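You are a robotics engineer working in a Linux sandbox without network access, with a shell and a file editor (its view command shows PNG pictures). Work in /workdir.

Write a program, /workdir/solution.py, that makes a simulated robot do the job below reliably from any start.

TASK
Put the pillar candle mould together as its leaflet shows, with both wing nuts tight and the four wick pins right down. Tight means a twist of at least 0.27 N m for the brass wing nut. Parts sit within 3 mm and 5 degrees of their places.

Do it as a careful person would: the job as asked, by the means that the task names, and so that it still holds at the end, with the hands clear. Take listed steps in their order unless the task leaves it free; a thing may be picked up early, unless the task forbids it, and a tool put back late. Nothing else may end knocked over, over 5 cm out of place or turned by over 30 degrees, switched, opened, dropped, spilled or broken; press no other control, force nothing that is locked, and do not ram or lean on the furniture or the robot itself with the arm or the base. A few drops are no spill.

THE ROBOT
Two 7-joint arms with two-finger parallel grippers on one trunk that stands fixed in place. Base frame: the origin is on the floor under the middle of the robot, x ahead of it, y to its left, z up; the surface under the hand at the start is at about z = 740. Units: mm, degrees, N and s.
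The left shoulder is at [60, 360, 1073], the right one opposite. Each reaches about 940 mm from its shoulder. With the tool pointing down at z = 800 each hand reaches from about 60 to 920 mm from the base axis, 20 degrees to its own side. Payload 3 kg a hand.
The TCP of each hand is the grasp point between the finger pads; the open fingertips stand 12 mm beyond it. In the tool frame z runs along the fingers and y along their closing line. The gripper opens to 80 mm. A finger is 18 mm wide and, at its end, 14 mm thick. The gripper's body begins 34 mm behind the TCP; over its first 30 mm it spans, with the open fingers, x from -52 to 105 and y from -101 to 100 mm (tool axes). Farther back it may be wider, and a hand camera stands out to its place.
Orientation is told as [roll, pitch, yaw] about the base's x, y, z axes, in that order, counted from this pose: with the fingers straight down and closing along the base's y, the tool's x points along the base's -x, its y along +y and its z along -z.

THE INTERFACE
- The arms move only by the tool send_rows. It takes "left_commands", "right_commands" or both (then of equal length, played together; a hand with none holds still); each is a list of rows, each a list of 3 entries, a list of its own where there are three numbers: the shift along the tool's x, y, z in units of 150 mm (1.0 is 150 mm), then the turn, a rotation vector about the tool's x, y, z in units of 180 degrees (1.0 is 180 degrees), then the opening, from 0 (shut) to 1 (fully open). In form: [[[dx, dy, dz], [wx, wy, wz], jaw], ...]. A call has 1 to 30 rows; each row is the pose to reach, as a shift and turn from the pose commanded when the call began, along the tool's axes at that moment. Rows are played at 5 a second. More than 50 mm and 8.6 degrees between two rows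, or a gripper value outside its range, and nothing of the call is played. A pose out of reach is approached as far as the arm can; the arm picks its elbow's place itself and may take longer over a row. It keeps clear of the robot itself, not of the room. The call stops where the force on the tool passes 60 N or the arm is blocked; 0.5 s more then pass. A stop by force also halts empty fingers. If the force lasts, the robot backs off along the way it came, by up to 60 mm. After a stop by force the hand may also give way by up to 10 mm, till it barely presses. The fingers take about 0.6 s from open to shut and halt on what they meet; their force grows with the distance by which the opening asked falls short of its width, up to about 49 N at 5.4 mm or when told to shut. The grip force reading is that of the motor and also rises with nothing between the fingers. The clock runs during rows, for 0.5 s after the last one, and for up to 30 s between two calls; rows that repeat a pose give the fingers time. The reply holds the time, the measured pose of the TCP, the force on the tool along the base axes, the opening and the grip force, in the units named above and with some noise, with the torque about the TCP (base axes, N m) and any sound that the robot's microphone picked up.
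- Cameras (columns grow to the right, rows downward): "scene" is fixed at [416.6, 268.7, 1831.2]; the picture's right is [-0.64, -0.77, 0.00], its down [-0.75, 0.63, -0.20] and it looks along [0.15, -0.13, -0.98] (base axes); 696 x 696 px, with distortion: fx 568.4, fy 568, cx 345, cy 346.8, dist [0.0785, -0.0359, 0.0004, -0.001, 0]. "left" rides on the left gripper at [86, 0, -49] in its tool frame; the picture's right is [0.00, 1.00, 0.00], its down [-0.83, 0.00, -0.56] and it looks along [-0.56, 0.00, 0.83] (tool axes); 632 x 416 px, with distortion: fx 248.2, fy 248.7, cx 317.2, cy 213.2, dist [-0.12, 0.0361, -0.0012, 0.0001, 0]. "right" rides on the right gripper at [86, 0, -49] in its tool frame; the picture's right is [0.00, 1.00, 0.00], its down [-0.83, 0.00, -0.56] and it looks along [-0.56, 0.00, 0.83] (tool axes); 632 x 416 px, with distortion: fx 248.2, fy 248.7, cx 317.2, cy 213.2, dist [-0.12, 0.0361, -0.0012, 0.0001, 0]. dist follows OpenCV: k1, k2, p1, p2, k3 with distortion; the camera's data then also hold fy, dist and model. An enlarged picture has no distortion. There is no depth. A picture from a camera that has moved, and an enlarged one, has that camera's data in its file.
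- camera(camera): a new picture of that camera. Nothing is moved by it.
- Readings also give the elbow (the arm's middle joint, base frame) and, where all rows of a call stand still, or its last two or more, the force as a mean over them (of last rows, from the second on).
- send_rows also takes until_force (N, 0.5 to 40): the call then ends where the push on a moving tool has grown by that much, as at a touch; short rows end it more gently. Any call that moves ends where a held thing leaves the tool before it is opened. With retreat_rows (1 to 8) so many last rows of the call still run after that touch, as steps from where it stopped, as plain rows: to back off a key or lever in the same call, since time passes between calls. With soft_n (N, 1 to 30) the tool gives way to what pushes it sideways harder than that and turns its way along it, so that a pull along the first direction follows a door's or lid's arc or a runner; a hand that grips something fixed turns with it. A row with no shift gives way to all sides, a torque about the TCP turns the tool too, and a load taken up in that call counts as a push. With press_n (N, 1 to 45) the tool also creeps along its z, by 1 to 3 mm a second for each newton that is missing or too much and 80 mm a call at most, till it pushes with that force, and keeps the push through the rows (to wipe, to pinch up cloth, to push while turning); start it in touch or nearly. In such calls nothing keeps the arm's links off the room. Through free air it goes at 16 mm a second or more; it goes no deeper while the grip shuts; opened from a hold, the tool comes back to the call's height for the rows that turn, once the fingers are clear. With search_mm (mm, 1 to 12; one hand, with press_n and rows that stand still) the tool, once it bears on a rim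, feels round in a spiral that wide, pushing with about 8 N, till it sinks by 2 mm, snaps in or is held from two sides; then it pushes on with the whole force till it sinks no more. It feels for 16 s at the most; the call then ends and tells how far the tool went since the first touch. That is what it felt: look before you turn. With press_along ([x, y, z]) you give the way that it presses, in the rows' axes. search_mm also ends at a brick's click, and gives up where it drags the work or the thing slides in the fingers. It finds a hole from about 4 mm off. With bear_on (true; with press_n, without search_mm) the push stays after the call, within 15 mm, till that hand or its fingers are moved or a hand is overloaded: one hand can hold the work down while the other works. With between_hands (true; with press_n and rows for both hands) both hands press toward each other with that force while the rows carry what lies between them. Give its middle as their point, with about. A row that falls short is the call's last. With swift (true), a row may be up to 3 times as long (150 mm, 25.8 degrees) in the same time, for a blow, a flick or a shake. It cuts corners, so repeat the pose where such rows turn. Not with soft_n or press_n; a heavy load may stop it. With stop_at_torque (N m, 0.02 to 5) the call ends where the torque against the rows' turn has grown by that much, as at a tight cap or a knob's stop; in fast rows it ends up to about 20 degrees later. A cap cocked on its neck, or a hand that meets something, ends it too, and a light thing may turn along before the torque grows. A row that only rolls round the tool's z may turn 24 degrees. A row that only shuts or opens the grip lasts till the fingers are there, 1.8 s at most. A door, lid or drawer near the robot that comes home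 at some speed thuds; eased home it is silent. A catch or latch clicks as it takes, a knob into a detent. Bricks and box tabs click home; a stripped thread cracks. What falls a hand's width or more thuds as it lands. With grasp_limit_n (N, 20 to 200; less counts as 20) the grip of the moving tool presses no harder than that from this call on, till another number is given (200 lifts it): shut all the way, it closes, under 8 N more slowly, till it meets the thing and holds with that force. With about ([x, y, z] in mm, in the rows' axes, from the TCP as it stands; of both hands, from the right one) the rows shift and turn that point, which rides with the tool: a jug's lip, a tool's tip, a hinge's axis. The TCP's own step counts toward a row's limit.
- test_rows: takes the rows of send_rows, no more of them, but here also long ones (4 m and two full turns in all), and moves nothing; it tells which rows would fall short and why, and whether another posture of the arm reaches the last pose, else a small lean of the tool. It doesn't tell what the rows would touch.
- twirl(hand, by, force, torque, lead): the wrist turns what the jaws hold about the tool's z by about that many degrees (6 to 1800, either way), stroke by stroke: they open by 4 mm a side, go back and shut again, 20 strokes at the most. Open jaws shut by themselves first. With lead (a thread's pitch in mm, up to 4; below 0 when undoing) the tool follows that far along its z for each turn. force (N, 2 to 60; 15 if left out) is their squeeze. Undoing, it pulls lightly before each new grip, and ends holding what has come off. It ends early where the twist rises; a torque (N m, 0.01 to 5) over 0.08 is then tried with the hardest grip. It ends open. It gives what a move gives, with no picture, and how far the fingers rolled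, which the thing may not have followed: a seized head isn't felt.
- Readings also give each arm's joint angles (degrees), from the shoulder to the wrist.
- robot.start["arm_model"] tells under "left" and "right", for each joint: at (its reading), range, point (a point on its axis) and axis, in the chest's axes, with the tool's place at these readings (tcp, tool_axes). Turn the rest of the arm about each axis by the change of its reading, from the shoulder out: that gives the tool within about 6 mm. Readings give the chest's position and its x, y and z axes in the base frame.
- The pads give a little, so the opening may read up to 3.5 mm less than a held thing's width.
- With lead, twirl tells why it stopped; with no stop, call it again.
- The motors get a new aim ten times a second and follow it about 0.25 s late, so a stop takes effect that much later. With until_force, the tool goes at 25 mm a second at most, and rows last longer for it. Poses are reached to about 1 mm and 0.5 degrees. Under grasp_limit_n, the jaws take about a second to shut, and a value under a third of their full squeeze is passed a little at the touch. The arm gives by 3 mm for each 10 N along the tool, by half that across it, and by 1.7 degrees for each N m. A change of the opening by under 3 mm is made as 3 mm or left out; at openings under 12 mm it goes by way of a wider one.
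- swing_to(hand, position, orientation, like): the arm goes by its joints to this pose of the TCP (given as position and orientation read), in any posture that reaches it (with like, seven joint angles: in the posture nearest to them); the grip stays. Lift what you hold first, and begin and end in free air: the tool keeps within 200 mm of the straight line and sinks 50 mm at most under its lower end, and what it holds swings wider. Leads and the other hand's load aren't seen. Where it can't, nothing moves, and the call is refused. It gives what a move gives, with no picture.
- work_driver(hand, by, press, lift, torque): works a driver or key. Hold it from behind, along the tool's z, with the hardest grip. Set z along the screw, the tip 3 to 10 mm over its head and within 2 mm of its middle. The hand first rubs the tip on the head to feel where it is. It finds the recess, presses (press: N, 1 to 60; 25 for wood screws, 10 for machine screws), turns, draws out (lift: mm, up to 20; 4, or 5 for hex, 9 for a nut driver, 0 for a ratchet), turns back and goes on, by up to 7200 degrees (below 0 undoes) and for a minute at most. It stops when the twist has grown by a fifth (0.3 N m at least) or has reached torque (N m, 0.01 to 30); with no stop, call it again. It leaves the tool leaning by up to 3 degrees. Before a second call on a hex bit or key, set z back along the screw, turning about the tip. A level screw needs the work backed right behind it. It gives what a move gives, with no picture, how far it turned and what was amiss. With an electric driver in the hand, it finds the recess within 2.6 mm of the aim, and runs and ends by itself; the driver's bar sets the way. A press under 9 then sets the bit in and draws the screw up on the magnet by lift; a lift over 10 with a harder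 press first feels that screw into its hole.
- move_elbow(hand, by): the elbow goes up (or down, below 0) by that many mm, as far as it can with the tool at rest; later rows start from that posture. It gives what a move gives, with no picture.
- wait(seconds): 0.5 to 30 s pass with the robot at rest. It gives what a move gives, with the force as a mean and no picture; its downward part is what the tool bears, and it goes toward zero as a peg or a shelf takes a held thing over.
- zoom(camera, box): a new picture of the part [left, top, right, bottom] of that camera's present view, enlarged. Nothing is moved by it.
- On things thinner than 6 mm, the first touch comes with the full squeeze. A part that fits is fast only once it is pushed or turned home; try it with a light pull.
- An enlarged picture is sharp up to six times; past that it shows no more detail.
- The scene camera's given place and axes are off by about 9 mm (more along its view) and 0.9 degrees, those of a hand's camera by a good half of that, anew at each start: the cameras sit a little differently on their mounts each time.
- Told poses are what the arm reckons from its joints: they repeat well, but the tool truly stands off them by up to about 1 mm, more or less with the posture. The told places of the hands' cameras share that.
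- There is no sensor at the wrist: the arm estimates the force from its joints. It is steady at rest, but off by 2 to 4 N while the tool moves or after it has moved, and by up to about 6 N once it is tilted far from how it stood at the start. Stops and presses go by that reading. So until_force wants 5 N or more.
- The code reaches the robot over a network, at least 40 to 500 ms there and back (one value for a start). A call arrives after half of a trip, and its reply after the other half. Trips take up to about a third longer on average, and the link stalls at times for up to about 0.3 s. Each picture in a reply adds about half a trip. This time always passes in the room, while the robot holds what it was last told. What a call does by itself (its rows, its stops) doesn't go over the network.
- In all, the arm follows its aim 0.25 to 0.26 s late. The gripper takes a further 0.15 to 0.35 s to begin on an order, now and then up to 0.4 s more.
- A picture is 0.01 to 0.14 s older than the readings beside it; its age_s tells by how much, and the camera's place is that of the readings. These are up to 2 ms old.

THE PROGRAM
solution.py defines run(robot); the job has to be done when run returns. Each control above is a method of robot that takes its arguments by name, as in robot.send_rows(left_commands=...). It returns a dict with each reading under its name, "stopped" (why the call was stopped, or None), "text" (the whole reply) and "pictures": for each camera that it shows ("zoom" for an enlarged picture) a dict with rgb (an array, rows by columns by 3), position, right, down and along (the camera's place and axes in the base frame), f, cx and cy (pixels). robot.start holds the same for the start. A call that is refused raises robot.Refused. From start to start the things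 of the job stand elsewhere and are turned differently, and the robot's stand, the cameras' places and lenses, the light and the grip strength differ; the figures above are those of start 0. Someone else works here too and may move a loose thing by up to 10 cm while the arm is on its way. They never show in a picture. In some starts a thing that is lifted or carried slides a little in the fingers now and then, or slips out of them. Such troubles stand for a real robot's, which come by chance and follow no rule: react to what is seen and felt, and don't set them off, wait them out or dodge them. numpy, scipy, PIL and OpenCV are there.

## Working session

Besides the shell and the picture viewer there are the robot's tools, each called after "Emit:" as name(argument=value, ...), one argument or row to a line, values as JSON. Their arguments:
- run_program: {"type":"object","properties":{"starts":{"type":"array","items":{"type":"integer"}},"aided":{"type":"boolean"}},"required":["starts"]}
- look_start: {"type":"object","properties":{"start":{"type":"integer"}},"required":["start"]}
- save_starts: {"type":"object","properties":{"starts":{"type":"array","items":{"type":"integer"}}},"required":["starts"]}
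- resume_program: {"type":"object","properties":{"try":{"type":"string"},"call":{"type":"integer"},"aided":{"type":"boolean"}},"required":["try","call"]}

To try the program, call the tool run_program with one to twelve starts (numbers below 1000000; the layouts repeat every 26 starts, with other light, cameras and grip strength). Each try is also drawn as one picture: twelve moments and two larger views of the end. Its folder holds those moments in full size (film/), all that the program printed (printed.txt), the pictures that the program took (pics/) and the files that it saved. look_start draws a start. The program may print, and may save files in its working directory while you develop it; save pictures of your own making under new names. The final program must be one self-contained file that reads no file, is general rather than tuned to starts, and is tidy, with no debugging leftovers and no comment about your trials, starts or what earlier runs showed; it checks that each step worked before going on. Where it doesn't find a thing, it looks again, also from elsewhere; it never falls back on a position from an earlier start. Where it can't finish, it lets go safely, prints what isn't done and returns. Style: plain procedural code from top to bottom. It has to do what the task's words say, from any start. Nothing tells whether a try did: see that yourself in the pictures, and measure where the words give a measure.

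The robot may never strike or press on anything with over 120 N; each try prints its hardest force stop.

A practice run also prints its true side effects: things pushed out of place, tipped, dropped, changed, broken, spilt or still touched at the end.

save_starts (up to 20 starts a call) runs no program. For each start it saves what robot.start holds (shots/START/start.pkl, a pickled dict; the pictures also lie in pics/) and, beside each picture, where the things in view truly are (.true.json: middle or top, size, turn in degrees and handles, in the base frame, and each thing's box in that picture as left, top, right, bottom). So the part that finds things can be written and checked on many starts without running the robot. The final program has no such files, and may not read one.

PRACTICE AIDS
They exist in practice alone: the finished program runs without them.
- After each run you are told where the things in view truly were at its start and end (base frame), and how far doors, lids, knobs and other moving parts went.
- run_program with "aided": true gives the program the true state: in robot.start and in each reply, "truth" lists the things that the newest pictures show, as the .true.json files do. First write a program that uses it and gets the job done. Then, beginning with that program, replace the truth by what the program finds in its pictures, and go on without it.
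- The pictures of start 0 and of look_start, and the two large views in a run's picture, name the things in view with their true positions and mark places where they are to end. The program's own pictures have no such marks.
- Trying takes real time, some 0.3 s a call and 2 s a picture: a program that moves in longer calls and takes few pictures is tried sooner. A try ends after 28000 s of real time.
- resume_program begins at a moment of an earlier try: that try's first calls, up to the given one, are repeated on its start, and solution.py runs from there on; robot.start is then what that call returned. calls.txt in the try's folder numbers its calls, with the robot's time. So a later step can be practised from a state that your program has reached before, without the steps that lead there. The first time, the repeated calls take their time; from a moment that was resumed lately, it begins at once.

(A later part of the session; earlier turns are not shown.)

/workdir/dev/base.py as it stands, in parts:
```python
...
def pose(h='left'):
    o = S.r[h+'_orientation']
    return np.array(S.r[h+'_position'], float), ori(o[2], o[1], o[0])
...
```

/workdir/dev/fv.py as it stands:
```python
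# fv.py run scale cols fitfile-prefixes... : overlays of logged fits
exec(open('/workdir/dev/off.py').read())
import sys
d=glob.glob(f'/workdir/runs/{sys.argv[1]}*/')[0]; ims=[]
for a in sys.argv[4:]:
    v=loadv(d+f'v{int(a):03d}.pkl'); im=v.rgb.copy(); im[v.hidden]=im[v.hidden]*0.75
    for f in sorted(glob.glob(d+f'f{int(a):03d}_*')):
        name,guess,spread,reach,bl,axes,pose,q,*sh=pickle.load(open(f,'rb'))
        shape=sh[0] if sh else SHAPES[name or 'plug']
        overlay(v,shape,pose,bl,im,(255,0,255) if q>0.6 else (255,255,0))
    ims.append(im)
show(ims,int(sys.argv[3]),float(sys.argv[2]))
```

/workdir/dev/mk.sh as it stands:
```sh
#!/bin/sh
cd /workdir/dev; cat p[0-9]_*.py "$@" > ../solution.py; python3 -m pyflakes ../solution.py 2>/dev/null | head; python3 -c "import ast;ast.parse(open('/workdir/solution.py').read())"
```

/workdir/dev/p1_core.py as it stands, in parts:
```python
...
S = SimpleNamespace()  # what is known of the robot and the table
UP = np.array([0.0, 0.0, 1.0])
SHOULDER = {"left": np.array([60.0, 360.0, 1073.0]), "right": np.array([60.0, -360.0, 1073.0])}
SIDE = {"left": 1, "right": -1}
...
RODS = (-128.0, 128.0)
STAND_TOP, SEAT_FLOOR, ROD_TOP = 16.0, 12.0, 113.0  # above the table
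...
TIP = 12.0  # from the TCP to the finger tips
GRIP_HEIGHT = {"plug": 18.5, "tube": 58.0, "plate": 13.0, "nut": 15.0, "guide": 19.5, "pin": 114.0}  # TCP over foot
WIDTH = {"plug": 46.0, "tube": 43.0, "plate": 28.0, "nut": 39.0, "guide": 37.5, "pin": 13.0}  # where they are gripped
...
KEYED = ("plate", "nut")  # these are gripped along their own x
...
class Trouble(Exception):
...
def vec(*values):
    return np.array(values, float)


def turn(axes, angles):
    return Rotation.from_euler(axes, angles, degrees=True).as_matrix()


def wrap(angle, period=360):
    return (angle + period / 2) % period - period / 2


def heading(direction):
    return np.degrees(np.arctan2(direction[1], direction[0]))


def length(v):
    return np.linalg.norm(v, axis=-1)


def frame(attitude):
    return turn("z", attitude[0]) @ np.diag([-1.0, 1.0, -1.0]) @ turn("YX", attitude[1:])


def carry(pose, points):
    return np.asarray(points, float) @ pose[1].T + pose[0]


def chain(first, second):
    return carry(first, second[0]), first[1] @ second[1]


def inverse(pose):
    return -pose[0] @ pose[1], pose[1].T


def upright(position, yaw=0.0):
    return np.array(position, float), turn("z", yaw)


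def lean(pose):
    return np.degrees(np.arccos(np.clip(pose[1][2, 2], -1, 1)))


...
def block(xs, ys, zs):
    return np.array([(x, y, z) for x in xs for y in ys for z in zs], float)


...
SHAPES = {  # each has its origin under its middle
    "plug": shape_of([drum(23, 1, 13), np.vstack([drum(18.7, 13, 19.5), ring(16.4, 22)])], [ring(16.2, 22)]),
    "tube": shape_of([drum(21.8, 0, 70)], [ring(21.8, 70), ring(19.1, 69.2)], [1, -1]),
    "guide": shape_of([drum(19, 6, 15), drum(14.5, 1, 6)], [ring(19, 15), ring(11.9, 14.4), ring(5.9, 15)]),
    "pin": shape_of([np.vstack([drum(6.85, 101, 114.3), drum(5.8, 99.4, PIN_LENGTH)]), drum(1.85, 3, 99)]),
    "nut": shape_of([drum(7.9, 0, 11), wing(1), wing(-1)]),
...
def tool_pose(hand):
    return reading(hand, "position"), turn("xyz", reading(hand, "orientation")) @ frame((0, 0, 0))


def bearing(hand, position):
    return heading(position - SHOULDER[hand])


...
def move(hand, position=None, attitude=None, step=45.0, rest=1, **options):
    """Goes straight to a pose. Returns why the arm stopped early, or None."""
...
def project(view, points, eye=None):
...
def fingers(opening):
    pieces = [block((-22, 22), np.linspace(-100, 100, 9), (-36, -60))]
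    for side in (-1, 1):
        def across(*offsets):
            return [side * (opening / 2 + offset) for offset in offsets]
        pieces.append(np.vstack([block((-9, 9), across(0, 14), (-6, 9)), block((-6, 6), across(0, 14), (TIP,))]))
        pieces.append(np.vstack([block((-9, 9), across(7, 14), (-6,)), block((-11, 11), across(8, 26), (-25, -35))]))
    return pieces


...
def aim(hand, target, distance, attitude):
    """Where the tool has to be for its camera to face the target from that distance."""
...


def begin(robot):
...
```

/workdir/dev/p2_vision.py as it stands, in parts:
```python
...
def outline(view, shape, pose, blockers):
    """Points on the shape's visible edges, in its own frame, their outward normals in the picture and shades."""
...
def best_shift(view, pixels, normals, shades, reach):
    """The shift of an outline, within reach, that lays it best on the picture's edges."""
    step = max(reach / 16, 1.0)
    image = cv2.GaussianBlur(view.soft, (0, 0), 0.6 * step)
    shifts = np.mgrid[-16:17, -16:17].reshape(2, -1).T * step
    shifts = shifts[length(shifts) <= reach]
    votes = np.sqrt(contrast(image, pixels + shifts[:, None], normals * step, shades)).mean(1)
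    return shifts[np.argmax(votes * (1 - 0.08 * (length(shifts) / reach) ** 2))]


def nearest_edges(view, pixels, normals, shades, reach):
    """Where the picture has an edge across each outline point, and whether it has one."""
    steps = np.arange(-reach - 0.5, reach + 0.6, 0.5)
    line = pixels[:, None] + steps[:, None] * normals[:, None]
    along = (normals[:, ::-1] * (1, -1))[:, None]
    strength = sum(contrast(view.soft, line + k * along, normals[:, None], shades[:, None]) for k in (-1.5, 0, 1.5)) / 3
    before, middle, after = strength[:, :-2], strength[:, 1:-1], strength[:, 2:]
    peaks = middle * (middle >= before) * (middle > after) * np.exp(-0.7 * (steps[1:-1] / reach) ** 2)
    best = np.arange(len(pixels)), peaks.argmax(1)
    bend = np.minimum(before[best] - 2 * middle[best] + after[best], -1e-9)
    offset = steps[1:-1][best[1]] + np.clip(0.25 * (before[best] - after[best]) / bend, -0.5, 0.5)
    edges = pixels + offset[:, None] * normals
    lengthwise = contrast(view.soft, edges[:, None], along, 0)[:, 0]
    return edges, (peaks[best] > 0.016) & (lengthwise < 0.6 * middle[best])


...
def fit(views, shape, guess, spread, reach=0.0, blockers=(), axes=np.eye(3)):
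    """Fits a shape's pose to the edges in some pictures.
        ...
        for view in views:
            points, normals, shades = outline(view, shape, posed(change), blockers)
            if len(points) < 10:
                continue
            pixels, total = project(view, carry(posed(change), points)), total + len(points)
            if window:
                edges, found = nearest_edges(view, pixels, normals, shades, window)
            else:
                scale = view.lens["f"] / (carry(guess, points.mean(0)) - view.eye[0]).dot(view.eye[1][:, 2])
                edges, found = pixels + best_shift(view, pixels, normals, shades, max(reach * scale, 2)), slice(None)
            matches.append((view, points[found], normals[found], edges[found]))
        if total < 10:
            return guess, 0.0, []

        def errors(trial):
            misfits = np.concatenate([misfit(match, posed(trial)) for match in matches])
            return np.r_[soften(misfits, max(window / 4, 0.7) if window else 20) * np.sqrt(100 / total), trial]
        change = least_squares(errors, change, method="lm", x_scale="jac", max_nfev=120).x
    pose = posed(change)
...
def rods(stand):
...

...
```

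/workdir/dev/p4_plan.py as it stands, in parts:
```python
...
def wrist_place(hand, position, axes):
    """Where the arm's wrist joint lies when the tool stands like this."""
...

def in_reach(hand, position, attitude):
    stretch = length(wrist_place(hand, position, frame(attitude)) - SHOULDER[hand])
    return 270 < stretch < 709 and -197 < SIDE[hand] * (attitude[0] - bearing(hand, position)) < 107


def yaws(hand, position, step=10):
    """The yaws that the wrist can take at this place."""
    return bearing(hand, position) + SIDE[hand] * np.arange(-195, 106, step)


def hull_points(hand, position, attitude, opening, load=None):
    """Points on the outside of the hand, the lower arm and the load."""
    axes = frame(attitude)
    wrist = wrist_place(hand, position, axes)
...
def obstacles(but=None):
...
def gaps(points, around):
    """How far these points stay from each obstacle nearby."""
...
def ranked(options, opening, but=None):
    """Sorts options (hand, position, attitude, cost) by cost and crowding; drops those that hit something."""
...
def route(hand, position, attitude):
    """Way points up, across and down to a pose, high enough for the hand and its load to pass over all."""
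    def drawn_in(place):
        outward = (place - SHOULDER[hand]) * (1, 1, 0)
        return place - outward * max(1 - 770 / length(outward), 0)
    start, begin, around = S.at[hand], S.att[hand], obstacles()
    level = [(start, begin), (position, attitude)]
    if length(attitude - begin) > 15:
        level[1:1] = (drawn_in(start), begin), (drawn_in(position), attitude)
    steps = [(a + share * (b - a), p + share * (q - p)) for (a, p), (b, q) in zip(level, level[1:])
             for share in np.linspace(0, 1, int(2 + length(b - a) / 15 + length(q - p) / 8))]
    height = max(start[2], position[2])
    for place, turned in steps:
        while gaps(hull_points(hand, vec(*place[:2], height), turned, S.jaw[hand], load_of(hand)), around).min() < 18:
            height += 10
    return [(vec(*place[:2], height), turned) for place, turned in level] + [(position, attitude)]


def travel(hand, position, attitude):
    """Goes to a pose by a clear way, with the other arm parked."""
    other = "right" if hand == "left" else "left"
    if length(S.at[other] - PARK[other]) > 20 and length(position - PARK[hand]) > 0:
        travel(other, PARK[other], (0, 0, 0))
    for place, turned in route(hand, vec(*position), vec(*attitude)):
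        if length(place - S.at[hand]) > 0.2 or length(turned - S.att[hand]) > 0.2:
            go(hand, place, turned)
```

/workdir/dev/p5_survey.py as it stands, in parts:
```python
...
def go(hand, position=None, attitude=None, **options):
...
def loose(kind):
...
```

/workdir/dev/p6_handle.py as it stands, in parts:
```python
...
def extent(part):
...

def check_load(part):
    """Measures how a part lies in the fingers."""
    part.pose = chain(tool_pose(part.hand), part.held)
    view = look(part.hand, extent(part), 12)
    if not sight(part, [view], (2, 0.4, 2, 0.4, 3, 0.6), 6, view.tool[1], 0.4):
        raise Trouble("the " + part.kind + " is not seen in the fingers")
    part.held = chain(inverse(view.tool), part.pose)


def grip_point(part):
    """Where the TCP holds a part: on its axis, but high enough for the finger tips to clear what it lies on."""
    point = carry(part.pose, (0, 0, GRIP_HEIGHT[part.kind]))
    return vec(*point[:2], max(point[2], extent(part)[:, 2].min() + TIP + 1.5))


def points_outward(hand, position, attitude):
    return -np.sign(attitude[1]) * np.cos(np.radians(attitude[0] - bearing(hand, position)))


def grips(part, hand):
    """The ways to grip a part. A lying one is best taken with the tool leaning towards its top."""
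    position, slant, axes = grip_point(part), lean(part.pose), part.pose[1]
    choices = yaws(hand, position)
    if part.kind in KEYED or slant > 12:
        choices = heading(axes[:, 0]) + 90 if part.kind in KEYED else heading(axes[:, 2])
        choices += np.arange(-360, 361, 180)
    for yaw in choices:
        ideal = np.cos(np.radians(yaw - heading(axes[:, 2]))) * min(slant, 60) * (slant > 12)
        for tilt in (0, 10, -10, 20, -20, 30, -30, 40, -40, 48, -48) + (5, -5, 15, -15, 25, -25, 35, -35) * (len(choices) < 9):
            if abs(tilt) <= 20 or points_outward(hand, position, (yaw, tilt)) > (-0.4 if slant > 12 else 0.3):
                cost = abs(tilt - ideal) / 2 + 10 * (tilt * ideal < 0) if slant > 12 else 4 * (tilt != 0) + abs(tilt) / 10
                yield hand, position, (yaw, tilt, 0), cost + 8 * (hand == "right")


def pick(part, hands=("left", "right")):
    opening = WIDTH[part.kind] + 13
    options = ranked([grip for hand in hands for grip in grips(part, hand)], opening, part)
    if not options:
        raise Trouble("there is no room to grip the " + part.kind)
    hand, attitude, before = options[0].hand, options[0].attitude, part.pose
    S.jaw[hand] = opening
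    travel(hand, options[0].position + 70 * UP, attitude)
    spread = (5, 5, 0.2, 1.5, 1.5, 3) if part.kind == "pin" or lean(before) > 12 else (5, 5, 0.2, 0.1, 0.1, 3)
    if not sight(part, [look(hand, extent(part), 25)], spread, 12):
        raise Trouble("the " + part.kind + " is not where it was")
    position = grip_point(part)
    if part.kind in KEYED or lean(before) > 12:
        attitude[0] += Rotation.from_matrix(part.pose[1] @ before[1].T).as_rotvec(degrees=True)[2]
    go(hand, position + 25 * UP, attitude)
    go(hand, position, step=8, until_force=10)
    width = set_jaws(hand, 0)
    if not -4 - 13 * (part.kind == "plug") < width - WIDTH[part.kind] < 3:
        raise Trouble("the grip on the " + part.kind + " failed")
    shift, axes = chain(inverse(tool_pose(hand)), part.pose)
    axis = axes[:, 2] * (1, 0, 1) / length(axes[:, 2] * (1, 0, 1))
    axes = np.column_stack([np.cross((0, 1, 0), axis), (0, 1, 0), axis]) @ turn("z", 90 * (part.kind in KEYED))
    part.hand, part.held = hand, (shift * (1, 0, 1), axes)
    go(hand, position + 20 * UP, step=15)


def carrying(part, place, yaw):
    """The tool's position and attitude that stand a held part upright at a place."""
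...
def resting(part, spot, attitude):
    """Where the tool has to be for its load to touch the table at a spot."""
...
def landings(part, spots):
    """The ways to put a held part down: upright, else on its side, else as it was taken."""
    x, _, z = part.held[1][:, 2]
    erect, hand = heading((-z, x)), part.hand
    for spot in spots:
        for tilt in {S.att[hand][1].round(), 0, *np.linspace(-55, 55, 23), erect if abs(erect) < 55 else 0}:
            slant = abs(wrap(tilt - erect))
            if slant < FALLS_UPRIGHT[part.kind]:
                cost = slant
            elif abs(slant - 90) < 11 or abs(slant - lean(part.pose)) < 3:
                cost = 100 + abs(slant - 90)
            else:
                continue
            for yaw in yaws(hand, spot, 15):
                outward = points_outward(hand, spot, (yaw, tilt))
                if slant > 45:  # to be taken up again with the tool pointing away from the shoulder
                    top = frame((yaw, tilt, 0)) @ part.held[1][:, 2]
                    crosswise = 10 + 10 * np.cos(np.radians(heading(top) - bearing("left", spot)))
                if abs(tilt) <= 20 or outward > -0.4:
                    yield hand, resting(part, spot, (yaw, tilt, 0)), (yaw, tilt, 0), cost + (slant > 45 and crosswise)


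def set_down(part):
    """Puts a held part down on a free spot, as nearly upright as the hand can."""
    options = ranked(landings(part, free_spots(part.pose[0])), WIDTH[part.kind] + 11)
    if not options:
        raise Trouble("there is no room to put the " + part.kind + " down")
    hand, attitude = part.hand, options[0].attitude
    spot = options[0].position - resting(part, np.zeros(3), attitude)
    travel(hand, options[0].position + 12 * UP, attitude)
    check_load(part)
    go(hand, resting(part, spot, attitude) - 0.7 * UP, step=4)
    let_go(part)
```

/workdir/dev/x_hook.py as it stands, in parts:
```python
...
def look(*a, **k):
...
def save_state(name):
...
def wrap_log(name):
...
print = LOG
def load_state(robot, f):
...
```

```bash
cd /workdir/runs/027_start0 && grep -v '^    l [23]r' log.txt | cut -c1-900
```

```text
    l 7r e[-0.5  0.5 -0.1] p[599.5 300.5 949.9] a[0.2 0.  0. ] F[-1.3 -0.5 -0.7] Tz-0.28 o49.4 g0.1 q[ 38  10 -33 127   7  44   1] t422.8  
{'stopped': None, 'text': 'every row is in reach', 'every row is in reach': ''}
{'stopped': None, 'text': 'left hand would fall short: row 8, 9, 14 (row 8: joint 7 at its end (1 is at the shoulder); short by 2.0 mm and 9.0 degrees; no clear posture reaches the last pose from here; it does with the tool turned by [10.0, 0.0, 11.0] degrees about the base axes)', 'left hand would fall short': 'row 8, 9, 14 (row 8: joint 7 at its end (1 is at the shoulder); short by 2.0 mm and 9.0 degrees; no clear posture reaches the last pose from here; it does with the tool turned by [10.0, 0.0, 11.0] degrees about the base axes)'}
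48 400 .x...................
{'stopped': None, 'text': 'left hand would fall short: row 8, 9, 10, 14 (row 8: joint 7 at its end (1 is at the shoulder); short by 1.0 mm and 11.0 degrees; no clear posture reaches the last pose from here; it does with the tool turned by [10.0, 0.0, 11.0] degrees about the base axes)', 'left hand would fall short': 'row 8, 9, 10, 14 (row 8: joint 7 at its end (1 is at the shoulder); short by 1.0 mm and 11.0 degrees; no clear posture reaches the last pose from here; it does with the tool turned by [10.0, 0.0, 11.0] degrees about the base axes)'}
48 470 .x...................
48 540 .x...................
48 610 xx...................
48 680 xx........xxxxxxx....
48 750 xx......xxxxxxxxxxx..
48 820 xx....xxxxxxxxxxxxxxx
-33 400 xx...................
-33 470 xx...................
-33 540 xx...................
-33 610 xx...................
-33 680 xx...................
-33 750 xxxxxx...............
-33 820 xxxxxxxxx.........xxx
-48 400 xx...........x.......
-48 470 xx...........x.......
-48 540 xx...................
-48 610 xx...................
-48 680 xxxxx................
-48 750 xxxxxxx.............x
-48 820 xxxxxxxxx.........xxx
```

```bash
cd /workdir/dev && python3 - <<'E'
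s=open('p4_plan.py').read()
a=s.index('def in_reach'); b=s.index('def yaws')
s=s[:a]+'''def in_reach(hand, position, attitude):
    """Whether the arm takes this pose with its elbow up and its wrist joints clear of their ends."""
    axes = frame(attitude)
    arm = wrist_place(hand, position, axes) - SHOULDER[hand]
    stretch, twist = length(arm), SIDE[hand] * (attitude[0] - bearing(hand, position))
    if not (270 < stretch < 709 and -192 < twist < (45 if attitude[1] < -20 else 105)):
        return False
    forearm = 12 + np.degrees(np.arccos((47600 + stretch ** 2) / (786 * stretch)) - np.arcsin(arm[2] / stretch))
    outward, sideways, _ = np.degrees(np.arcsin(axes[:, 2] @ turn("z", heading(arm))))
    return outward < 10 or 90 - forearm - outward > abs(sideways) / 2 - 22


'''+s[b:]
s=s.replace('''    if length(attitude - begin) > 15:
        level[1:1] = (drawn_in(start), begin), (drawn_in(position), attitude)
''','''    if length(attitude - begin) > 15:
        level[1:1] = (drawn_in(start), begin), (drawn_in(position), attitude)
        if max(abs(begin[1]), abs(attitude[1])) > 20 and abs(attitude[0] - begin[0]) > 20:
            level[2:2] = (drawn_in(start), begin * (1, 0, 0)), (drawn_in(position), attitude * (1, 0, 0))
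''')
s=s.replace('''    for place, turned in route(hand, vec(*position), vec(*attitude)):
        if length(place - S.at[hand]) > 0.2 or length(turned - S.att[hand]) > 0.2:
            go(hand, place, turned)
''','''    way = route(hand, vec(*position), vec(*attitude))
    for (last, before), (place, turned) in zip(way[:1] + way, way):
        if length(place - last) + length(turned - before) > 0.01 or place[2] > S.at[hand][2] + 2:
            go(hand, place, turned)
''')
open('p4_plan.py','w').write(s)
s=open('p6_handle.py').read()
a=s.index('def points_outward'); b=s.index('def grips')
s=s[:a]+s[b:]
s=s.replace('''            if abs(tilt) <= 20 or points_outward(hand, position, (yaw, tilt)) > (-0.4 if slant > 12 else 0.3):
                cost = abs(tilt - ideal) / 2 + 10 * (tilt * ideal < 0) if slant > 12 else 4 * (tilt != 0) + abs(tilt) / 10
                yield hand, position, (yaw, tilt, 0), cost + 8 * (hand == "right")
''','''            cost = min(abs(tilt - ideal) / 2, 20 + abs(tilt) / 4) if slant > 12 else 4 * (tilt != 0) + abs(tilt) / 10
            yield hand, position, (yaw, tilt, 0), cost + 8 * (hand == "right")
''')
a=s.index('            for yaw in yaws(hand, spot, 15):'); b=s.index('def set_down')
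s=s[:a]+'''            for yaw in yaws(hand, spot, 15):
                position, extra = resting(part, spot, (yaw, tilt, 0)), 0
                if slant > 45:  # it has to be taken up again with the tool leaning towards its top
                    top = wrap(heading(frame((yaw, tilt, 0)) @ part.held[1][:, 2]))
                    again = ranked([("left", position, (top, 45, 0), 0)], WIDTH[part.kind] + 13)
                    extra = again[0].cost if again else 50
                yield hand, position, (yaw, tilt, 0), cost + extra


'''+s[b:]
open('p6_handle.py','w').write(s)
E
cat > x_run.py <<'E'


for n in ('pick', 'set_down', 'let_go'): wrap_log(n)
def run(robot):
    load_state(robot, '024_start0/nut')
    nut = loose('nut')[0]
    while lean(nut.pose) > 30:
        pick(nut); check_load(nut); set_down(nut); print('lean', lean(nut.pose))
    nut.pose = upright([*carry(nut.pose, (0, 0, 3))[:2], S.table], heading(nut.pose[1][:, 0]))
    pick(nut); check_load(nut)
    place = carry(S.stand, (RODS[0], 0, ROD_TOP))
    pos, att = carrying(nut, place, -150)
    travel('left', pos + 10 * UP, att); check_load(nut); look('left', place[None], 20)
    pos, att = carrying(nut, place, -150); print(pos, att, nut.held)
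    go('left', pos + 4 * UP, att)
    print(move('left', pos - 9 * UP, step=3, until_force=6)); print('depth', S.at['left'] - pos)
    look('left', place[None], 20)
    save_state('onrod')
E
./mk.sh x_hook.py x_run.py
```

```text
(no output)
```

Emit:
resume_program(
  try="024_start0",
  call=285,
)

```text
start 0: the program crashed; ended at 450 s after 14 calls; force stops 0; side effects: none; picture: runs/028_start0/film.png
truly, at the start (base frame, mm): mould stand middle [670.0, 136.0, 796.0], turned -99.0 degrees; red tip plug middle [702.0, 510.0, 751.0], turned -131.0 degrees; mould tube middle [612.0, 506.0, 775.0], turned 60.0 degrees; blue pin guide middle [836.0, -110.0, 747.0], turned 60.0 degrees; wick pin middle [545.0, -138.0, 803.0], turned -65.0 degrees; red tip plug middle [764.0, 389.0, 751.0], turned 11.0 degrees; mould tube middle [509.0, 323.0, 775.0], turned 128.0 degrees; blue pin guide middle [551.0, 118.0, 747.0], turned 159.0 degrees; wick pin middle [583.0, -120.0, 803.0], turned -65.0 degrees; red tip plug middle [680.0, 358.0, 751.0], turned 70.0 degrees; mould tube middle [398.0, 386.0, 775.0], turned -179.0 degrees; blue pin guide middle [461.0, 66.0, 747.0], turned -54.0 degrees; wick pin middle [623.0, -100.0, 803.0], turned -65.0 degrees; red tip plug middle [842.0, 418.0, 751.0], turned -108.0 degrees; mould tube middle [907.0, 491.0, 775.0], turned 88.0 degrees; blue pin guide middle [586.0, 221.0, 747.0], turned 168.0 degrees
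truly, at the end (base frame, mm): mould stand middle [670.0, 136.0, 796.0], turned -99.0 degrees; red tip plug middle [658.0, 57.0, 763.0], turned 39.0 degrees; mould tube middle [667.0, 110.0, 800.0], turned 63.0 degrees; blue pin guide middle [836.0, -110.0, 747.0], turned 60.0 degrees; wick pin middle [545.0, -138.0, 803.0], turned -65.0 degrees; red tip plug middle [675.0, 162.0, 763.0], turned 17.0 degrees; mould tube middle [658.0, 58.0, 800.0], turned 131.0 degrees; blue pin guide middle [551.0, 118.0, 747.0], turned 159.0 degrees; wick pin middle [583.0, -120.0, 803.0], turned -65.0 degrees; red tip plug middle [684.0, 216.0, 763.0], turned -41.0 degrees; mould tube middle [676.0, 163.0, 800.0], turned -177.0 degrees; blue pin guide middle [461.0, 66.0, 747.0], turned -54.0 degrees; wick pin middle [623.0, -100.0, 803.0], turned -65.0 degrees; red tip plug middle [667.0, 110.0, 763.0], turned -108.0 degrees; mould tube middle [683.0, 216.0, 800.0], turned 126.0 degrees; blue pin guide middle [586.0, 221.0, 747.0], turned 168.0 degrees
solution.py:563: RuntimeWarning: invalid value encountered in arcsin
  outward, sideways, _ = np.degrees(np.arcsin(axes[:, 2] @ turn("z", heading(arm))))
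Traceback (most recent call last):
  File "solution.py", line 972, in run
    pick(nut); check_load(nut); set_down(nut); print('lean', lean(nut.pose))
                                ~~~~~~~~^^^^^
  File "solution.py", line 953, in g
    r = f(*a, **k)
  File "solution.py", line 910, in set_down
    travel(hand, options[0].position + 12 * UP, attitude)
    ~~~~~~^^^^^^^^^^^^^^^^^^^^^^^^^^^^^^^^^^^^^^^^^^^^^^^
  File "solution.py", line 668, in travel
    go(hand, place, turned)
    ~~^^^^^^^^^^^^^^^^^^^^^
  File "solution.py", line 680, in go
    raise Trouble("the arm stopped on its way: " + stopped)
<run_path>.Trouble: the arm stopped on its way: stopped in row 12 (right hand): the held thing left the tool; the commanded pose is now the measured one
```

```bash
cd /workdir/runs/028_start0 && grep -v '^    l [23]r' log.txt | cut -c1-200; tail -1 calls.txt
```

```text
pick nut@[426.34 298.58 747.98]
    l 8r e[ 0.3  0.5 -0.2] p[ 411.9  301.9 1099.8] a[ -9.4 -10.1  -0.1] F[-0.7 -0.9  0. ] Tz-0.01 o49.4 g0.0 q[ 37 -46 -24 154 -22  60  18] t423.4  
    l 6r e[-0.2  0.4 -0.2] p[ 379.8  520.4 1099.8] a[-0.1  0.1  0. ] F[-1.2 -1.9 -1. ] Tz-0.01 o49.4 g0.1 q[ 23 -48 -41 146 -30  76   1] t425.4  
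    r 21r e[-0.14  0.18 -0.1 ] p[ 408.5  226.5 1100. ] a[155.6   0.2  -0.1] F[-0.6 -2.1 -1.9] Tz0.27 o52.1 g0.2 q[ 47  24  15  81  -6  75 -92] t430.5  
    r 3r e[ 0.17 -0.02 -0.2 ] p[ 411.7  300.9 1099.9] a[170.8   0.1  -0.1] F[-0.4 -1.3 -1.6] Tz0.02 o52.1 g0.0 q[  52   42   17   52  -11   86 -104] t431.9  
    r 7r e[-0.33 -0.42  0.3 ] p[ 411.2  300.5 1100.4] a[170.85  48.1    0.09] F[ 0.6 -0.5 -1.4] Tz0.17 o52.1 g0.1 q[ 71  32   0  77 -51  70 -81] t434.0  
    r 8r e[-0.63  0.58 -0.63] p[410.9 301.5 822.7] a[170.82  48.1    0.04] F[ 0.8 -0.7 -0.8] Tz0.31 o52.1 g0.0 q[ 71  53  -2  78 -59  55 -60] t436.3  
  fit nut v0 q0.74 n69 d[-0.59 -4.34 -0.03] r[0.03 2.22 2.58]
    r 2r e[-0.55  0.4   1.15] p[410.3 296.3 779.7] a[173.75  47.8   -0.09] F[ 0.9 -1.2 -1.2] Tz0.41 o52.1 g0.1 q[ 71  57  -2  79 -62  51 -58] t437.9  
    r 5r e[-0.25  0.3   0.95] p[410.6 296.2 754.5] a[173.68  47.8   -0.05] F[ 0.1 -1.2  3. ] Tz0.26 o51.8 g0.1 q[ 71  60  -3  76 -63  50 -57] t439.8 {'until_force': 10} 
    r 3r e[-0.55  0.48  0.57] p[410.2 296.5 754.5] a[173.68  47.8   -0.05] F[ 0.6 -0.5  3.1] Tz0.32 o36.7 g48.1 q[ 71  60  -3  76 -63  50 -57] t441.7  
    r 3r e[-0.45 -0.2  -0.55] p[410.4 295.7 773. ] a[173.68  47.8   -0.05] F[-0.1 -0.3 -1.6] Tz0.27 o36.7 g47.6 q[ 71  58  -3  78 -62  51 -58] t443.0  
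  fit nut v1 q0.86 n44 d[-0.21  1.66  0.76] r[ 0.57 -1.54 -0.44]
set_down nut@[426.25 292.25 765.78]
    r 7r e[-0.37 -0.12 -0.53] p[410.3 295.7 772.8] a[173.9  -0.2  -0.1] F[-0.9 -1.3 -1. ] Tz0.03 o36.7 g47.3 q[ 44  61  25  71 -28  52 -99] t446.8  
    r 12r e[-0.86  0.44 -0.13] p[421.4 319.9 773.2] a[92.5 -0.1 -0.1] F[-1.4 -1.4 -1.7] Tz0.05 o20.8 g0.1 q[ 54  65  12  60 -13  55 -25] t449.8  stopped in row 12 (right hand): the held thing left the
299 449.8 s send_rows
```

```bash
cd /workdir/dev && sed -i 's/cost + 8 \* (hand == "right")/cost + 60 * (hand == "right")/' p6_handle.py && sed -i 's/outward, sideways, _ = np.degrees(np.arcsin(axes\[:, 2\] @ turn("z", heading(arm))))/outward, sideways = np.degrees(np.arcsin(axes[:, 2] @ turn("z", heading(arm))[:, :2]))/' p4_plan.py && ./mk.sh x_hook.py x_run.py
```

```text
(no output)
```

Emit:
resume_program(
  try="024_start0",
  call=285,
)

```text
start 0: the program crashed; ended at 480 s after 36 calls; force stops 0; side effects: none; picture: runs/029_start0/film.png
truly, at the start (base frame, mm): mould stand middle [670.0, 136.0, 796.0], turned -99.0 degrees; red tip plug middle [702.0, 510.0, 751.0], turned -131.0 degrees; mould tube middle [612.0, 506.0, 775.0], turned 60.0 degrees; blue pin guide middle [836.0, -110.0, 747.0], turned 60.0 degrees; wick pin middle [545.0, -138.0, 803.0], turned -65.0 degrees; red tip plug middle [764.0, 389.0, 751.0], turned 11.0 degrees; mould tube middle [509.0, 323.0, 775.0], turned 128.0 degrees; blue pin guide middle [551.0, 118.0, 747.0], turned 159.0 degrees; wick pin middle [583.0, -120.0, 803.0], turned -65.0 degrees; red tip plug middle [680.0, 358.0, 751.0], turned 70.0 degrees; mould tube middle [398.0, 386.0, 775.0], turned -179.0 degrees; blue pin guide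 middle [461.0, 66.0, 747.0], turned -54.0 degrees; wick pin middle [623.0, -100.0, 803.0], turned -65.0 degrees; red tip plug middle [842.0, 418.0, 751.0], turned -108.0 degrees; mould tube middle [907.0, 491.0, 775.0], turned 88.0 degrees; blue pin guide middle [586.0, 221.0, 747.0], turned 168.0 degrees
truly, at the end (base frame, mm): mould stand middle [670.0, 136.0, 796.0], turned -99.0 degrees; red tip plug middle [658.0, 57.0, 763.0], turned 39.0 degrees; mould tube middle [667.0, 110.0, 800.0], turned 63.0 degrees; blue pin guide middle [836.0, -110.0, 747.0], turned 60.0 degrees; wick pin middle [545.0, -138.0, 803.0], turned -65.0 degrees; red tip plug middle [675.0, 162.0, 763.0], turned 17.0 degrees; mould tube middle [658.0, 58.0, 800.0], turned 131.0 degrees; blue pin guide middle [551.0, 118.0, 747.0], turned 159.0 degrees; wick pin middle [583.0, -120.0, 803.0], turned -65.0 degrees; red tip plug middle [684.0, 216.0, 763.0], turned -41.0 degrees; mould tube middle [676.0, 163.0, 800.0], turned -177.0 degrees; blue pin guide middle [461.0, 66.0, 747.0], turned -54.0 degrees; wick pin middle [623.0, -100.0, 803.0], turned -65.0 degrees; red tip plug middle [667.0, 110.0, 763.0], turned -108.0 degrees; mould tube middle [683.0, 216.0, 800.0], turned 126.0 degrees; blue pin guide middle [586.0, 221.0, 747.0], turned 168.0 degrees
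Traceback (most recent call last):
  File "solution.py", line 974, in run
    pick(nut); check_load(nut)
    ~~~~^^^^^
  File "solution.py", line 953, in g
    r = f(*a, **k)
  File "solution.py", line 832, in pick
    raise Trouble("the " + part.kind + " is not where it was")
<run_path>.Trouble: the nut is not where it was
```

```bash
cd /workdir/runs/029_start0 && grep -v '^    l [23]r' log.txt | cut -c1-200; tail -1 calls.txt
```

```text
pick nut@[426.34 298.58 747.98]
  fit nut v0 q0.57 n57 d[ 0.57 -3.3   0.07] r[ 2.4   1.36 -3.59]
    l 5r e[-0.27 -0.85  0.74] p[412.  297.7 754.4] a[-12.2   0.1   0.2] F[-1.6 -0.5  1.5] Tz-0.14 o52.4 g0.0 q[ 23  20  -4 157  38   3 -31] t427.0 {'until_force': 10} 
  fit nut v1 q0.53 n34 d[0.66 0.89 0.51] r[-0.27  4.42  0.4 ]
set_down nut@[426.65 296.   766.54]
    l 19r e[0.1  0.19 0.44] p[467.7 324.3 774. ] a[-155.6   -4.8    0. ] F[-1.8 -0.8 -1.3] Tz-0.18 o36.7 g46.9 q[ -14   19   15  149  -10   16 -144] t436.3  
  fit nut v2 q0.48 n33 d[0.27 0.15 0.53] r[-0.02  1.07 -0.35]
    l 5r e[ 0.59 -0.23  1.36] p[468.  323.7 753.8] a[-155.6   -4.8    0.1] F[ 0.1 -1.1  3.2] Tz-0.1 o36.7 g47.0 q[ -11   23   12  148  -13   13 -142] t439.5  
let_go nut@[454.48 317.77 759.5 ]
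    l 4r e[-0.14  0.06 -0.28] p[467.5 323.9 812.7] a[-155.6   -4.8    0.1] F[ 0.6 -0.5 -1.4] Tz-0.03 o49.7 g0.1 q[ -18   12   20  151   -5   21 -147] t442.6  
lean 89.08254426544556
pick nut@[454.62 317.08 748.41]
    l 21r e[0.07 0.2  0.22] p[468.3 323.5 824.2] a[0.9 0.1 0. ] F[-1.5 -1.2  0.6] Tz-0.29 o52.7 g0.1 q[  7   8  -2 154   1  17   5] t450.4  
    l 4r e[0.01 0.26 0.29] p[468.3 323.5 824.3] a[24.2  0.   0. ] F[-2.  -1.7  0.3] Tz-0.09 o52.7 g0.0 q[ 11   8  -5 154   2  17  27] t451.9  
    l 8r e[0.01 0.06 0.09] p[468.3 323.3 824.1] a[24.12 47.7   0.05] F[ 0.6  0.  -0.4] Tz-0.09 o52.7 g0.2 q[  1  27  -4 121  18  77  10] t454.2  
  fit nut v3 q0.67 n67 d[ 0.22  0.07 -0.1 ] r[-0.68 -0.14  4.47]
    l 5r e[-0.09  0.24  0.49] p[467.9 324.6 754.4] a[28.55 48.1   0.09] F[ 0.  -0.3  2.7] Tz-0.08 o52.7 g0.0 q[  0  37  -3 119  22  70   9] t458.0 {'until_force': 10} 
  fit nut v4 q0.58 n40 d[-0.08  0.44  2.06] r[ 0.58  0.88 -0.95]
set_down nut@[453.28 316.53 765.47]
    l 8r e[ 0.14 -0.51 -0.1 ] p[468.1 323.7 773.4] a[28.7  0.  -0.1] F[-1.7 -0.9  0.3] Tz-0.12 o36.7 g47.9 q[ 17  19  -8 151  15   9  22] t465.6  
    l 10r e[ 0.53 -0.48 -0.  ] p[616.2 442.4 773.5] a[-36.9   0.1  -0.3] F[-1.1 -0.1 -1. ] Tz-0.32 o36.7 g47.0 q[-10  32   2 123  -3  24 -43] t468.3  
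    l 5r e[0.03 0.12 0.3 ] p[615.7 443.  773.8] a[-36.99 -30.    -0.07] F[-1.6 -0.2 -1.1] Tz-0.21 o36.7 g47.2 q[-54  43  41 132  10  -3 -73] t470.0  
  fit nut v5 q0.70 n47 d[ 5.67  0.26 -4.47] r[ 0.17  5.04 -0.22]
    l 5r e[ 0.14 -0.36  1.14] p[621.2 438.7 758.6] a[-37.19 -30.    -0.15] F[-2.5 -0.6  4.2] Tz-0.16 o36.7 g47.2 q[-52  45  39 131  10  -4 -73] t473.3  
let_go nut@[613.6  444.99 754.71]
    l 4r e[-0.22 -0.12 -0.62] p[620.9 438.8 817.3] a[-36.91 -30.     0.15] F[-0.7 -1.2 -0.7] Tz-0.07 o49.7 g0.0 q[-57  37  45 134  11   1 -70] t476.6  
lean 17.147221853647647
pick nut@[619.28 440.25 739.9 ]
    l 5r e[0.32 0.25 0.1 ] p[619.6 440.5 825. ] a[-36.4   0.1   0.2] F[-0.6 -0.5 -0.3] Tz-0.18 o52.7 g0.2 q[-17  26   9 123  -7  30 -39] t479.9  
  fit nut v6 q0.28 n27 d[ 2.97 -1.9  -0.  ] r[ 0.   -0.   -1.03]
321 480.2 s zoom
```

```bash
cd /workdir/dev && python3 - <<'E'
s=open('fv.py').read()
s=s.replace("    ims.append(im)","    if len(sys.argv[2].split('c'))>1: im=im[88:328,166:466]\n    ims.append(im)").replace("float(sys.argv[2])","float(sys.argv[2].rstrip('c'))")
open('fv.py','w').write(s)
E
python3 fv.py 029 1.3c 3 0 1 3 4 5 6
```

```text
(no output)
```

View /workdir/dev/m.png

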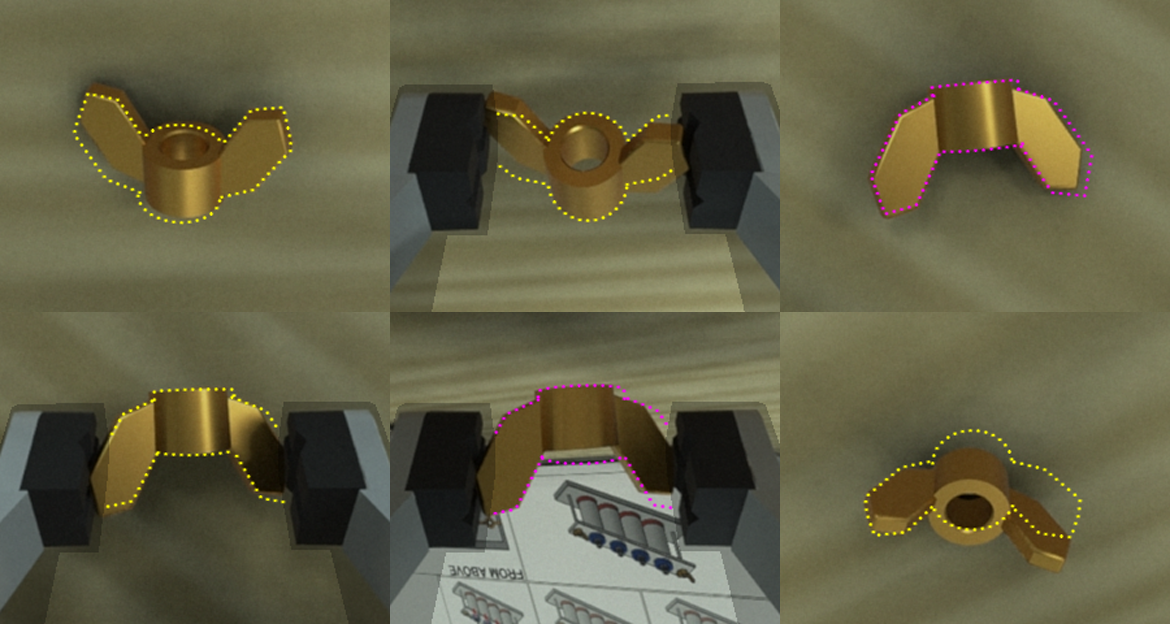

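```bash
cd /workdir/dev
python3 - <<'E'
s=open('p1_core.py').read()
s=s.replace('''        pieces.append(np.vstack([block((-9, 9), across(0, 14), (-6, 9)), block((-6, 6), across(0, 14), (TIP,))]))
''','''        pieces.append(block((-9, 9), across(0, 14), (-6, TIP)))
''')
open('p1_core.py','w').write(s)

s=open('p2_vision.py').read()
s=s.replace('''    """The shift of an outline, within reach, that lays it best on the picture's edges."""''','''    """The shift of an outline, within reach, that lays it best on the picture's edges, and how well it does."""''')
s=s.replace('''    return shifts[np.argmax(votes * (1 - 0.08 * (length(shifts) / reach) ** 2))]''','''    votes *= 1 - 0.08 * (length(shifts) / reach) ** 2
    return shifts[votes.argmax()], votes.max()''')
s=s.replace('''                scale = view.lens["f"] / (carry(guess, points.mean(0)) - view.eye[0]).dot(view.eye[1][:, 2])
                edges, found = pixels + best_shift(view, pixels, normals, shades, max(reach * scale, 2)), slice(None)
''','''                shift, _ = best_shift(view, pixels, normals, shades, reach * scale_at(view, carry(guess, points)))
                edges, found = pixels + shift, slice(None)
''')
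s=s.replace('''def nearest_edges(''','''def scale_at(view, points):
    """Pixels to the millimetre."""
    return view.lens["f"] / abs((points.mean(0) - view.eye[0]).dot(view.eye[1][:, 2]))


def nearest_edges(''')
open('p2_vision.py','w').write(s)

s=open('p6_handle.py').read()
a=s.index('def grip_point'); b=s.index('def grips')
s=s[:a]+'''def grip_point(part, tilt):
    """Where the TCP holds a part: on its axis, but high enough for the finger tips to clear what it lies on."""
    point = carry(part.pose, (0, 0, GRIP_HEIGHT[part.kind]))
    floor = S.table if part.kind == "plate" else max(extent(part)[:, 2].min(), S.table)
    return vec(*point[:2], max(point[2], floor + 0.8 + abs(turn("y", tilt)[2]) @ (9, 0, TIP)))


'''+s[b:]
s=s.replace('''    position, slant, axes = grip_point(part), lean(part.pose), part.pose[1]
    choices = yaws(hand, position)
    if part.kind in KEYED or slant > 12:
        choices = heading(axes[:, 0]) + 90 if part.kind in KEYED else heading(axes[:, 2])
        choices += np.arange(-360, 361, 180)
''','''    slant, axes, choices = lean(part.pose), part.pose[1], yaws(hand, part.pose[0])
    if part.kind in KEYED or slant > 12:
        choices = grip_yaw(part) + np.arange(-360, 361, 180)
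''')
s=s.replace('''def grips(''','''def grip_yaw(part):
    return heading(part.pose[1][:, 2]) if lean(part.pose) > 12 else heading(part.pose[1][:, 0]) + 90


def grips(''')
s=s.replace("yield hand, position, (yaw, tilt, 0), cost + 60","yield hand, grip_point(part, tilt), (yaw, tilt, 0), cost + 60")
s=s.replace('''    position = grip_point(part)
    if part.kind in KEYED or lean(before) > 12:
        attitude[0] += Rotation.from_matrix(part.pose[1] @ before[1].T).as_rotvec(degrees=True)[2]
''','''    position = grip_point(part, attitude[1])
    if part.kind in KEYED or lean(before) > 15:
        attitude[0] += wrap(grip_yaw(part) - attitude[0], 180)
''')
a=s.index('    shift, axes = chain(inverse(tool_pose(hand)), part.pose)'); b=s.index('    go(hand, position + 20 * UP, step=15)')
s=s[:a]+'''    shift, axes = chain(inverse(tool_pose(hand)), part.pose)
    shift[1] = -GRIP_HEIGHT[part.kind] * axes[1, 2]
    part.hand, part.held = hand, (shift, axes if part.kind in KEYED else axes @ turn("z", heading(axes[1]) - 90))
'''+s[b:]
s=s.replace("(2, 0.4, 2, 0.4, 3, 0.6), 6,","(2, 0.4, 2, 0.4, 3, 3 if part.kind == \"nut\" else 0.6), 6,")
s=s.replace("if not -4 - 13 *","if not -4.5 - 13 *")
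s=s.replace('''def check_load(part):''','''def vantages(target):
    """Two poses from which the left camera sees a place from different sides."""
    around, options = obstacles(), []
    for distance in (170, 240, 320, 420):
        for attitude in ((yaw, tilt, 0) for yaw in yaws("left", target, 30) for tilt in (0, 15)):
            position = aim("left", target, distance, attitude)
            eye = carry((position, frame(attitude)), S.mount["left"][0])
            screened = (gaps(np.linspace(target, eye, 30)[6:], around) < 8).any()
            options.append(("left", position, attitude, distance / 20 + 20 * screened))
    options = ranked(options, 80)
    if len(options) < 2:
        return options
    first, ray = options[0], (lambda option: frame(option.attitude) @ S.mount["left"][1][:, 2])
    return first, min(options[1:], key=lambda option: option.cost - 25 * min(length(ray(option) - ray(first)), 0.75))


def postures(kind):
    """The ways that a part may lie, as rotations."""
    ways = [(0, 0, 0)]
    if kind == "nut":
        ways += [(yaw, 0, 0) for yaw in range(15, 180, 15)]
        ways += [(yaw, 90, roll) for yaw in range(0, 360, 15) for roll in (71, 90, 109)]
    elif kind == "pin":
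        ways += [(yaw, 87, 0) for yaw in range(0, 360, 4)]
    elif kind == "tube":
        ways += [(yaw, slant, 0) for slant in (20, 70) for yaw in range(0, 360, 30)]
        ways += [(yaw, 90, 0) for yaw in range(0, 180, 10)]
    else:
        ways += [(0, 180, 0)] + [(yaw, slant, 0) for slant in (25, 55, 90, 150) for yaw in range(0, 360, 20)]
    return turn("ZYZ", ways)


def recognise(kind, views, place, blockers):
    """The pose in which a part lying on a place explains the pictures best, as (quality, pose)."""
    shape, guesses = SHAPES[kind], []
    for axes in postures(kind):
        points = np.vstack(shape.solids) @ axes.T
        middle = np.vstack(shape.solids[:1 if kind == "pin" else None]).mean(0) @ axes.T
        pose, votes = (place - (*middle[:2], points[:, 2].min()), axes), 0
        for view in views:
            edge, normals, shades = outline(view, shape, pose, blockers)
            if len(edge) >= 10:
                edge = carry(pose, edge)
                votes += best_shift(view, project(view, edge), normals, shades, 12 * scale_at(view, edge))[1]
        guesses.append((votes, pose))
    guesses.sort(key=lambda guess: -guess[0])
    fits = [fit(views, shape, pose, (8, 8, 4, 8, 8, 8), 12, blockers) for _, pose in guesses[:8]]
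    pose, quality, _ = max(fits, key=lambda result: result[1])
    return quality, pose


def examine(part, place):
    """Looks closely at a place from two sides. Returns whether the part is there, in whatever posture."""
    views, target = [], place + 12 * UP
    for vantage in vantages(target):
        S.jaw["left"] = 80
        travel("left", vantage.position, vantage.attitude)
        views.append(look("left", target[None], 75))
    quality, pose = recognise(part.kind, views, place, rods(S.stand))
    if quality > 0.6:
        part.pose = pose
    return quality > 0.6


def check_load(part):''')
open('p6_handle.py','w').write(s)
E
cat > x_run.py <<'E'


for n in ('pick', 'set_down', 'let_go', 'examine'): wrap_log(n)
def run(robot):
    load_state(robot, '024_start0/nut')
    nut = loose('nut')[0]
    nut.pose = upright((619, 440, S.table))
    examine(nut, vec(619, 440, S.table)); print(nut.pose)
    pick(nut); check_load(nut)
    place = carry(S.stand, (RODS[0], 0, ROD_TOP))
    pos, att = carrying(nut, place, -150)
    travel('left', pos + 10 * UP, att); check_load(nut); look('left', place[None], 20)
    pos, att = carrying(nut, place, -150); print(pos, att, nut.held)
    go('left', pos + 4 * UP, att)
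    print(move('left', pos - 9 * UP, step=3, until_force=6)); print('depth', S.at['left'] - pos)
    look('left', place[None], 20)
    save_state('onrod')
E
./mk.sh x_hook.py x_run.py
```

```text
(no output)
```

Emit:
resume_program(
  try="029_start0",
  call=321,
)

```text
start 0: the program ran to its end; ended at 511 s after 21 calls; force stops 0; side effects: pm nut0 is still touched; picture: runs/030_start0/film.png
truly, at the start (base frame, mm): mould stand middle [670.0, 136.0, 796.0], turned -99.0 degrees; red tip plug middle [702.0, 510.0, 751.0], turned -131.0 degrees; mould tube middle [612.0, 506.0, 775.0], turned 60.0 degrees; blue pin guide middle [836.0, -110.0, 747.0], turned 60.0 degrees; wick pin middle [545.0, -138.0, 803.0], turned -65.0 degrees; red tip plug middle [764.0, 389.0, 751.0], turned 11.0 degrees; mould tube middle [509.0, 323.0, 775.0], turned 128.0 degrees; blue pin guide middle [551.0, 118.0, 747.0], turned 159.0 degrees; wick pin middle [583.0, -120.0, 803.0], turned -65.0 degrees; red tip plug middle [680.0, 358.0, 751.0], turned 70.0 degrees; mould tube middle [398.0, 386.0, 775.0], turned -179.0 degrees; blue pin guide middle [461.0, 66.0, 747.0], turned -54.0 degrees; wick pin middle [623.0, -100.0, 803.0], turned -65.0 degrees; red tip plug middle [842.0, 418.0, 751.0], turned -108.0 degrees; mould tube middle [907.0, 491.0, 775.0], turned 88.0 degrees; blue pin guide middle [586.0, 221.0, 747.0], turned 168.0 degrees
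truly, at the end (base frame, mm): mould stand middle [670.0, 136.0, 796.0], turned -99.0 degrees; red tip plug middle [658.0, 57.0, 763.0], turned 39.0 degrees; mould tube middle [667.0, 110.0, 800.0], turned 63.0 degrees; blue pin guide middle [836.0, -110.0, 747.0], turned 60.0 degrees; wick pin middle [545.0, -138.0, 803.0], turned -65.0 degrees; red tip plug middle [675.0, 163.0, 763.0], turned 17.0 degrees; mould tube middle [658.0, 58.0, 800.0], turned 131.0 degrees; blue pin guide middle [551.0, 118.0, 747.0], turned 159.0 degrees; wick pin middle [583.0, -120.0, 803.0], turned -65.0 degrees; red tip plug middle [684.0, 216.0, 763.0], turned -41.0 degrees; mould tube middle [676.0, 163.0, 800.0], turned -177.0 degrees; blue pin guide middle [461.0, 66.0, 747.0], turned -54.0 degrees; wick pin middle [623.0, -100.0, 803.0], turned -65.0 degrees; red tip plug middle [667.0, 110.0, 763.0], turned -108.0 degrees; mould tube middle [683.0, 217.0, 800.0], turned 126.0 degrees; blue pin guide middle [586.0, 221.0, 747.0], turned 168.0 degrees
```

```bash
cd /workdir/runs/030_start0 && grep -v '^    l [23]r' log.txt | cut -c1-200; tail -1 calls.txt
```

```text
examine nut@[619.  440.  739.9] [619.  440.  739.9]
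    l 13r e[0.44 0.82 0.01] p[621.1 443.8 851.9] a[53.4  0.4  0.3] F[-0.8 -0.1 -1.4] Tz-0.13 o79.7 g0.0 q[ -2  22  -6 123   5  33  41] t486.9  
  fit nut v0 q0.83 n73 d[ 5.21 -4.14  0.11] r[0.09 0.02 6.72]
  fit nut v0 q0.82 n72 d[ 5.24 -4.13  0.09] r[ 0.16 -0.02 -8.21]
  fit nut v0 q0.28 n35 d[ 4.55 -4.12 -5.3 ] r[-2.83 -0.68 -6.9 ]
  fit nut v0 q0.40 n41 d[ 3.32 -4.47 -5.36] r[-3.48 11.52  2.96]
  fit nut v0 q0.35 n40 d[ 5.74 -6.72 -5.27] r[6.48 4.14 2.07]
  fit nut v0 q0.41 n34 d[2.61 0.52 3.2 ] r[  1.39  17.99 -14.84]
  fit nut v0 q0.37 n45 d[ 8.62 -4.96 -9.42] r[-13.91   3.77  -0.28]
  fit nut v0 q0.33 n43 d[ 3.32 -5.53 -4.75] r[ 1.76 -6.81  1.24]
(array([624.21, 435.86, 740.01]), array([[ 0.8, -0.6,  0. ],
       [ 0.6,  0.8, -0. ],
       [ 0. ,  0. ,  1. ]]))
pick nut@[624.21 435.86 740.01]
    l 15r e[0.28 0.07 0.11] p[624.5 435.9 852. ] a[-53.2   0.2   0. ] F[-2.2 -0.5 -1.1] Tz-0.28 o51.6 g0.2 q[-19  23  11 123  -8  34 -55] t492.7  
  fit nut v2 q0.97 n73 d[-0.08  0.03 -0.12] r[-0.01 -0.01  0.28]
    l 5r e[ 0.37 -0.26  0.42] p[624.5 435.6 755.3] a[-53.1  -0.3  -0.1] F[-1.9 -1.3  1.5] Tz0.02 o51.6 g0.0 q[-17  36   8 120 -12  23 -52] t497.5 {'until_force': 10} 
  fit nut v3 q0.94 n59 d[-0.02 -0.07 -0.23] r[-0.01  0.29 -0.04]
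    l 4r e[-0.12 -0.3  -0.02] p[624.  435.7 888. ] a[-53.1  -0.3  -0.1] F[-1.6 -0.9 -1.3] Tz-0.09 o38.3 g49.1 q[-20  19  13 123  -6  38 -56] t502.6  
    l 14r e[ 0.65 -0.41 -0.42] p[690.9 262.6 887.6] a[-149.8   -0.5   -0.3] F[-2.1  0.3 -0.2] Tz-0.18 o38.3 g48.5 q[ -19   32   30  106  -21   47 -127] t506.1  
  fit nut v4 q0.85 n54 d[-0.12  0.14  3.88] r[ 0.08 -0.32  0.27]
[690.27 262.93 871.35] [-150.     -0.14   -0.12] (array([ 0.29, -0.44, 18.46]), array([[-0.,  1., -0.],
       [ 1.,  0.,  0.],
       [ 0., -0., -1.]]))
    l 6r e[-0.07  0.47  7.45] p[690.2 263.4 869.8] a[-150.2   -0.    -0.1] F[-0.2 -1.7  0.6] Tz-0.14 o38.3 g48.9 q[ -18   34   29  106  -22   45 -127] t510.6 {'until_force': 6} stopped in row 4 (left 
stopped in row 4 (left hand): the force on the tool changed by as much as was asked; the commanded pose now lies on the row's line, as far along as the tool got
depth [-0.07  0.47 -1.55]
STATE onrod t510.6
342 510.9 s zoom
```

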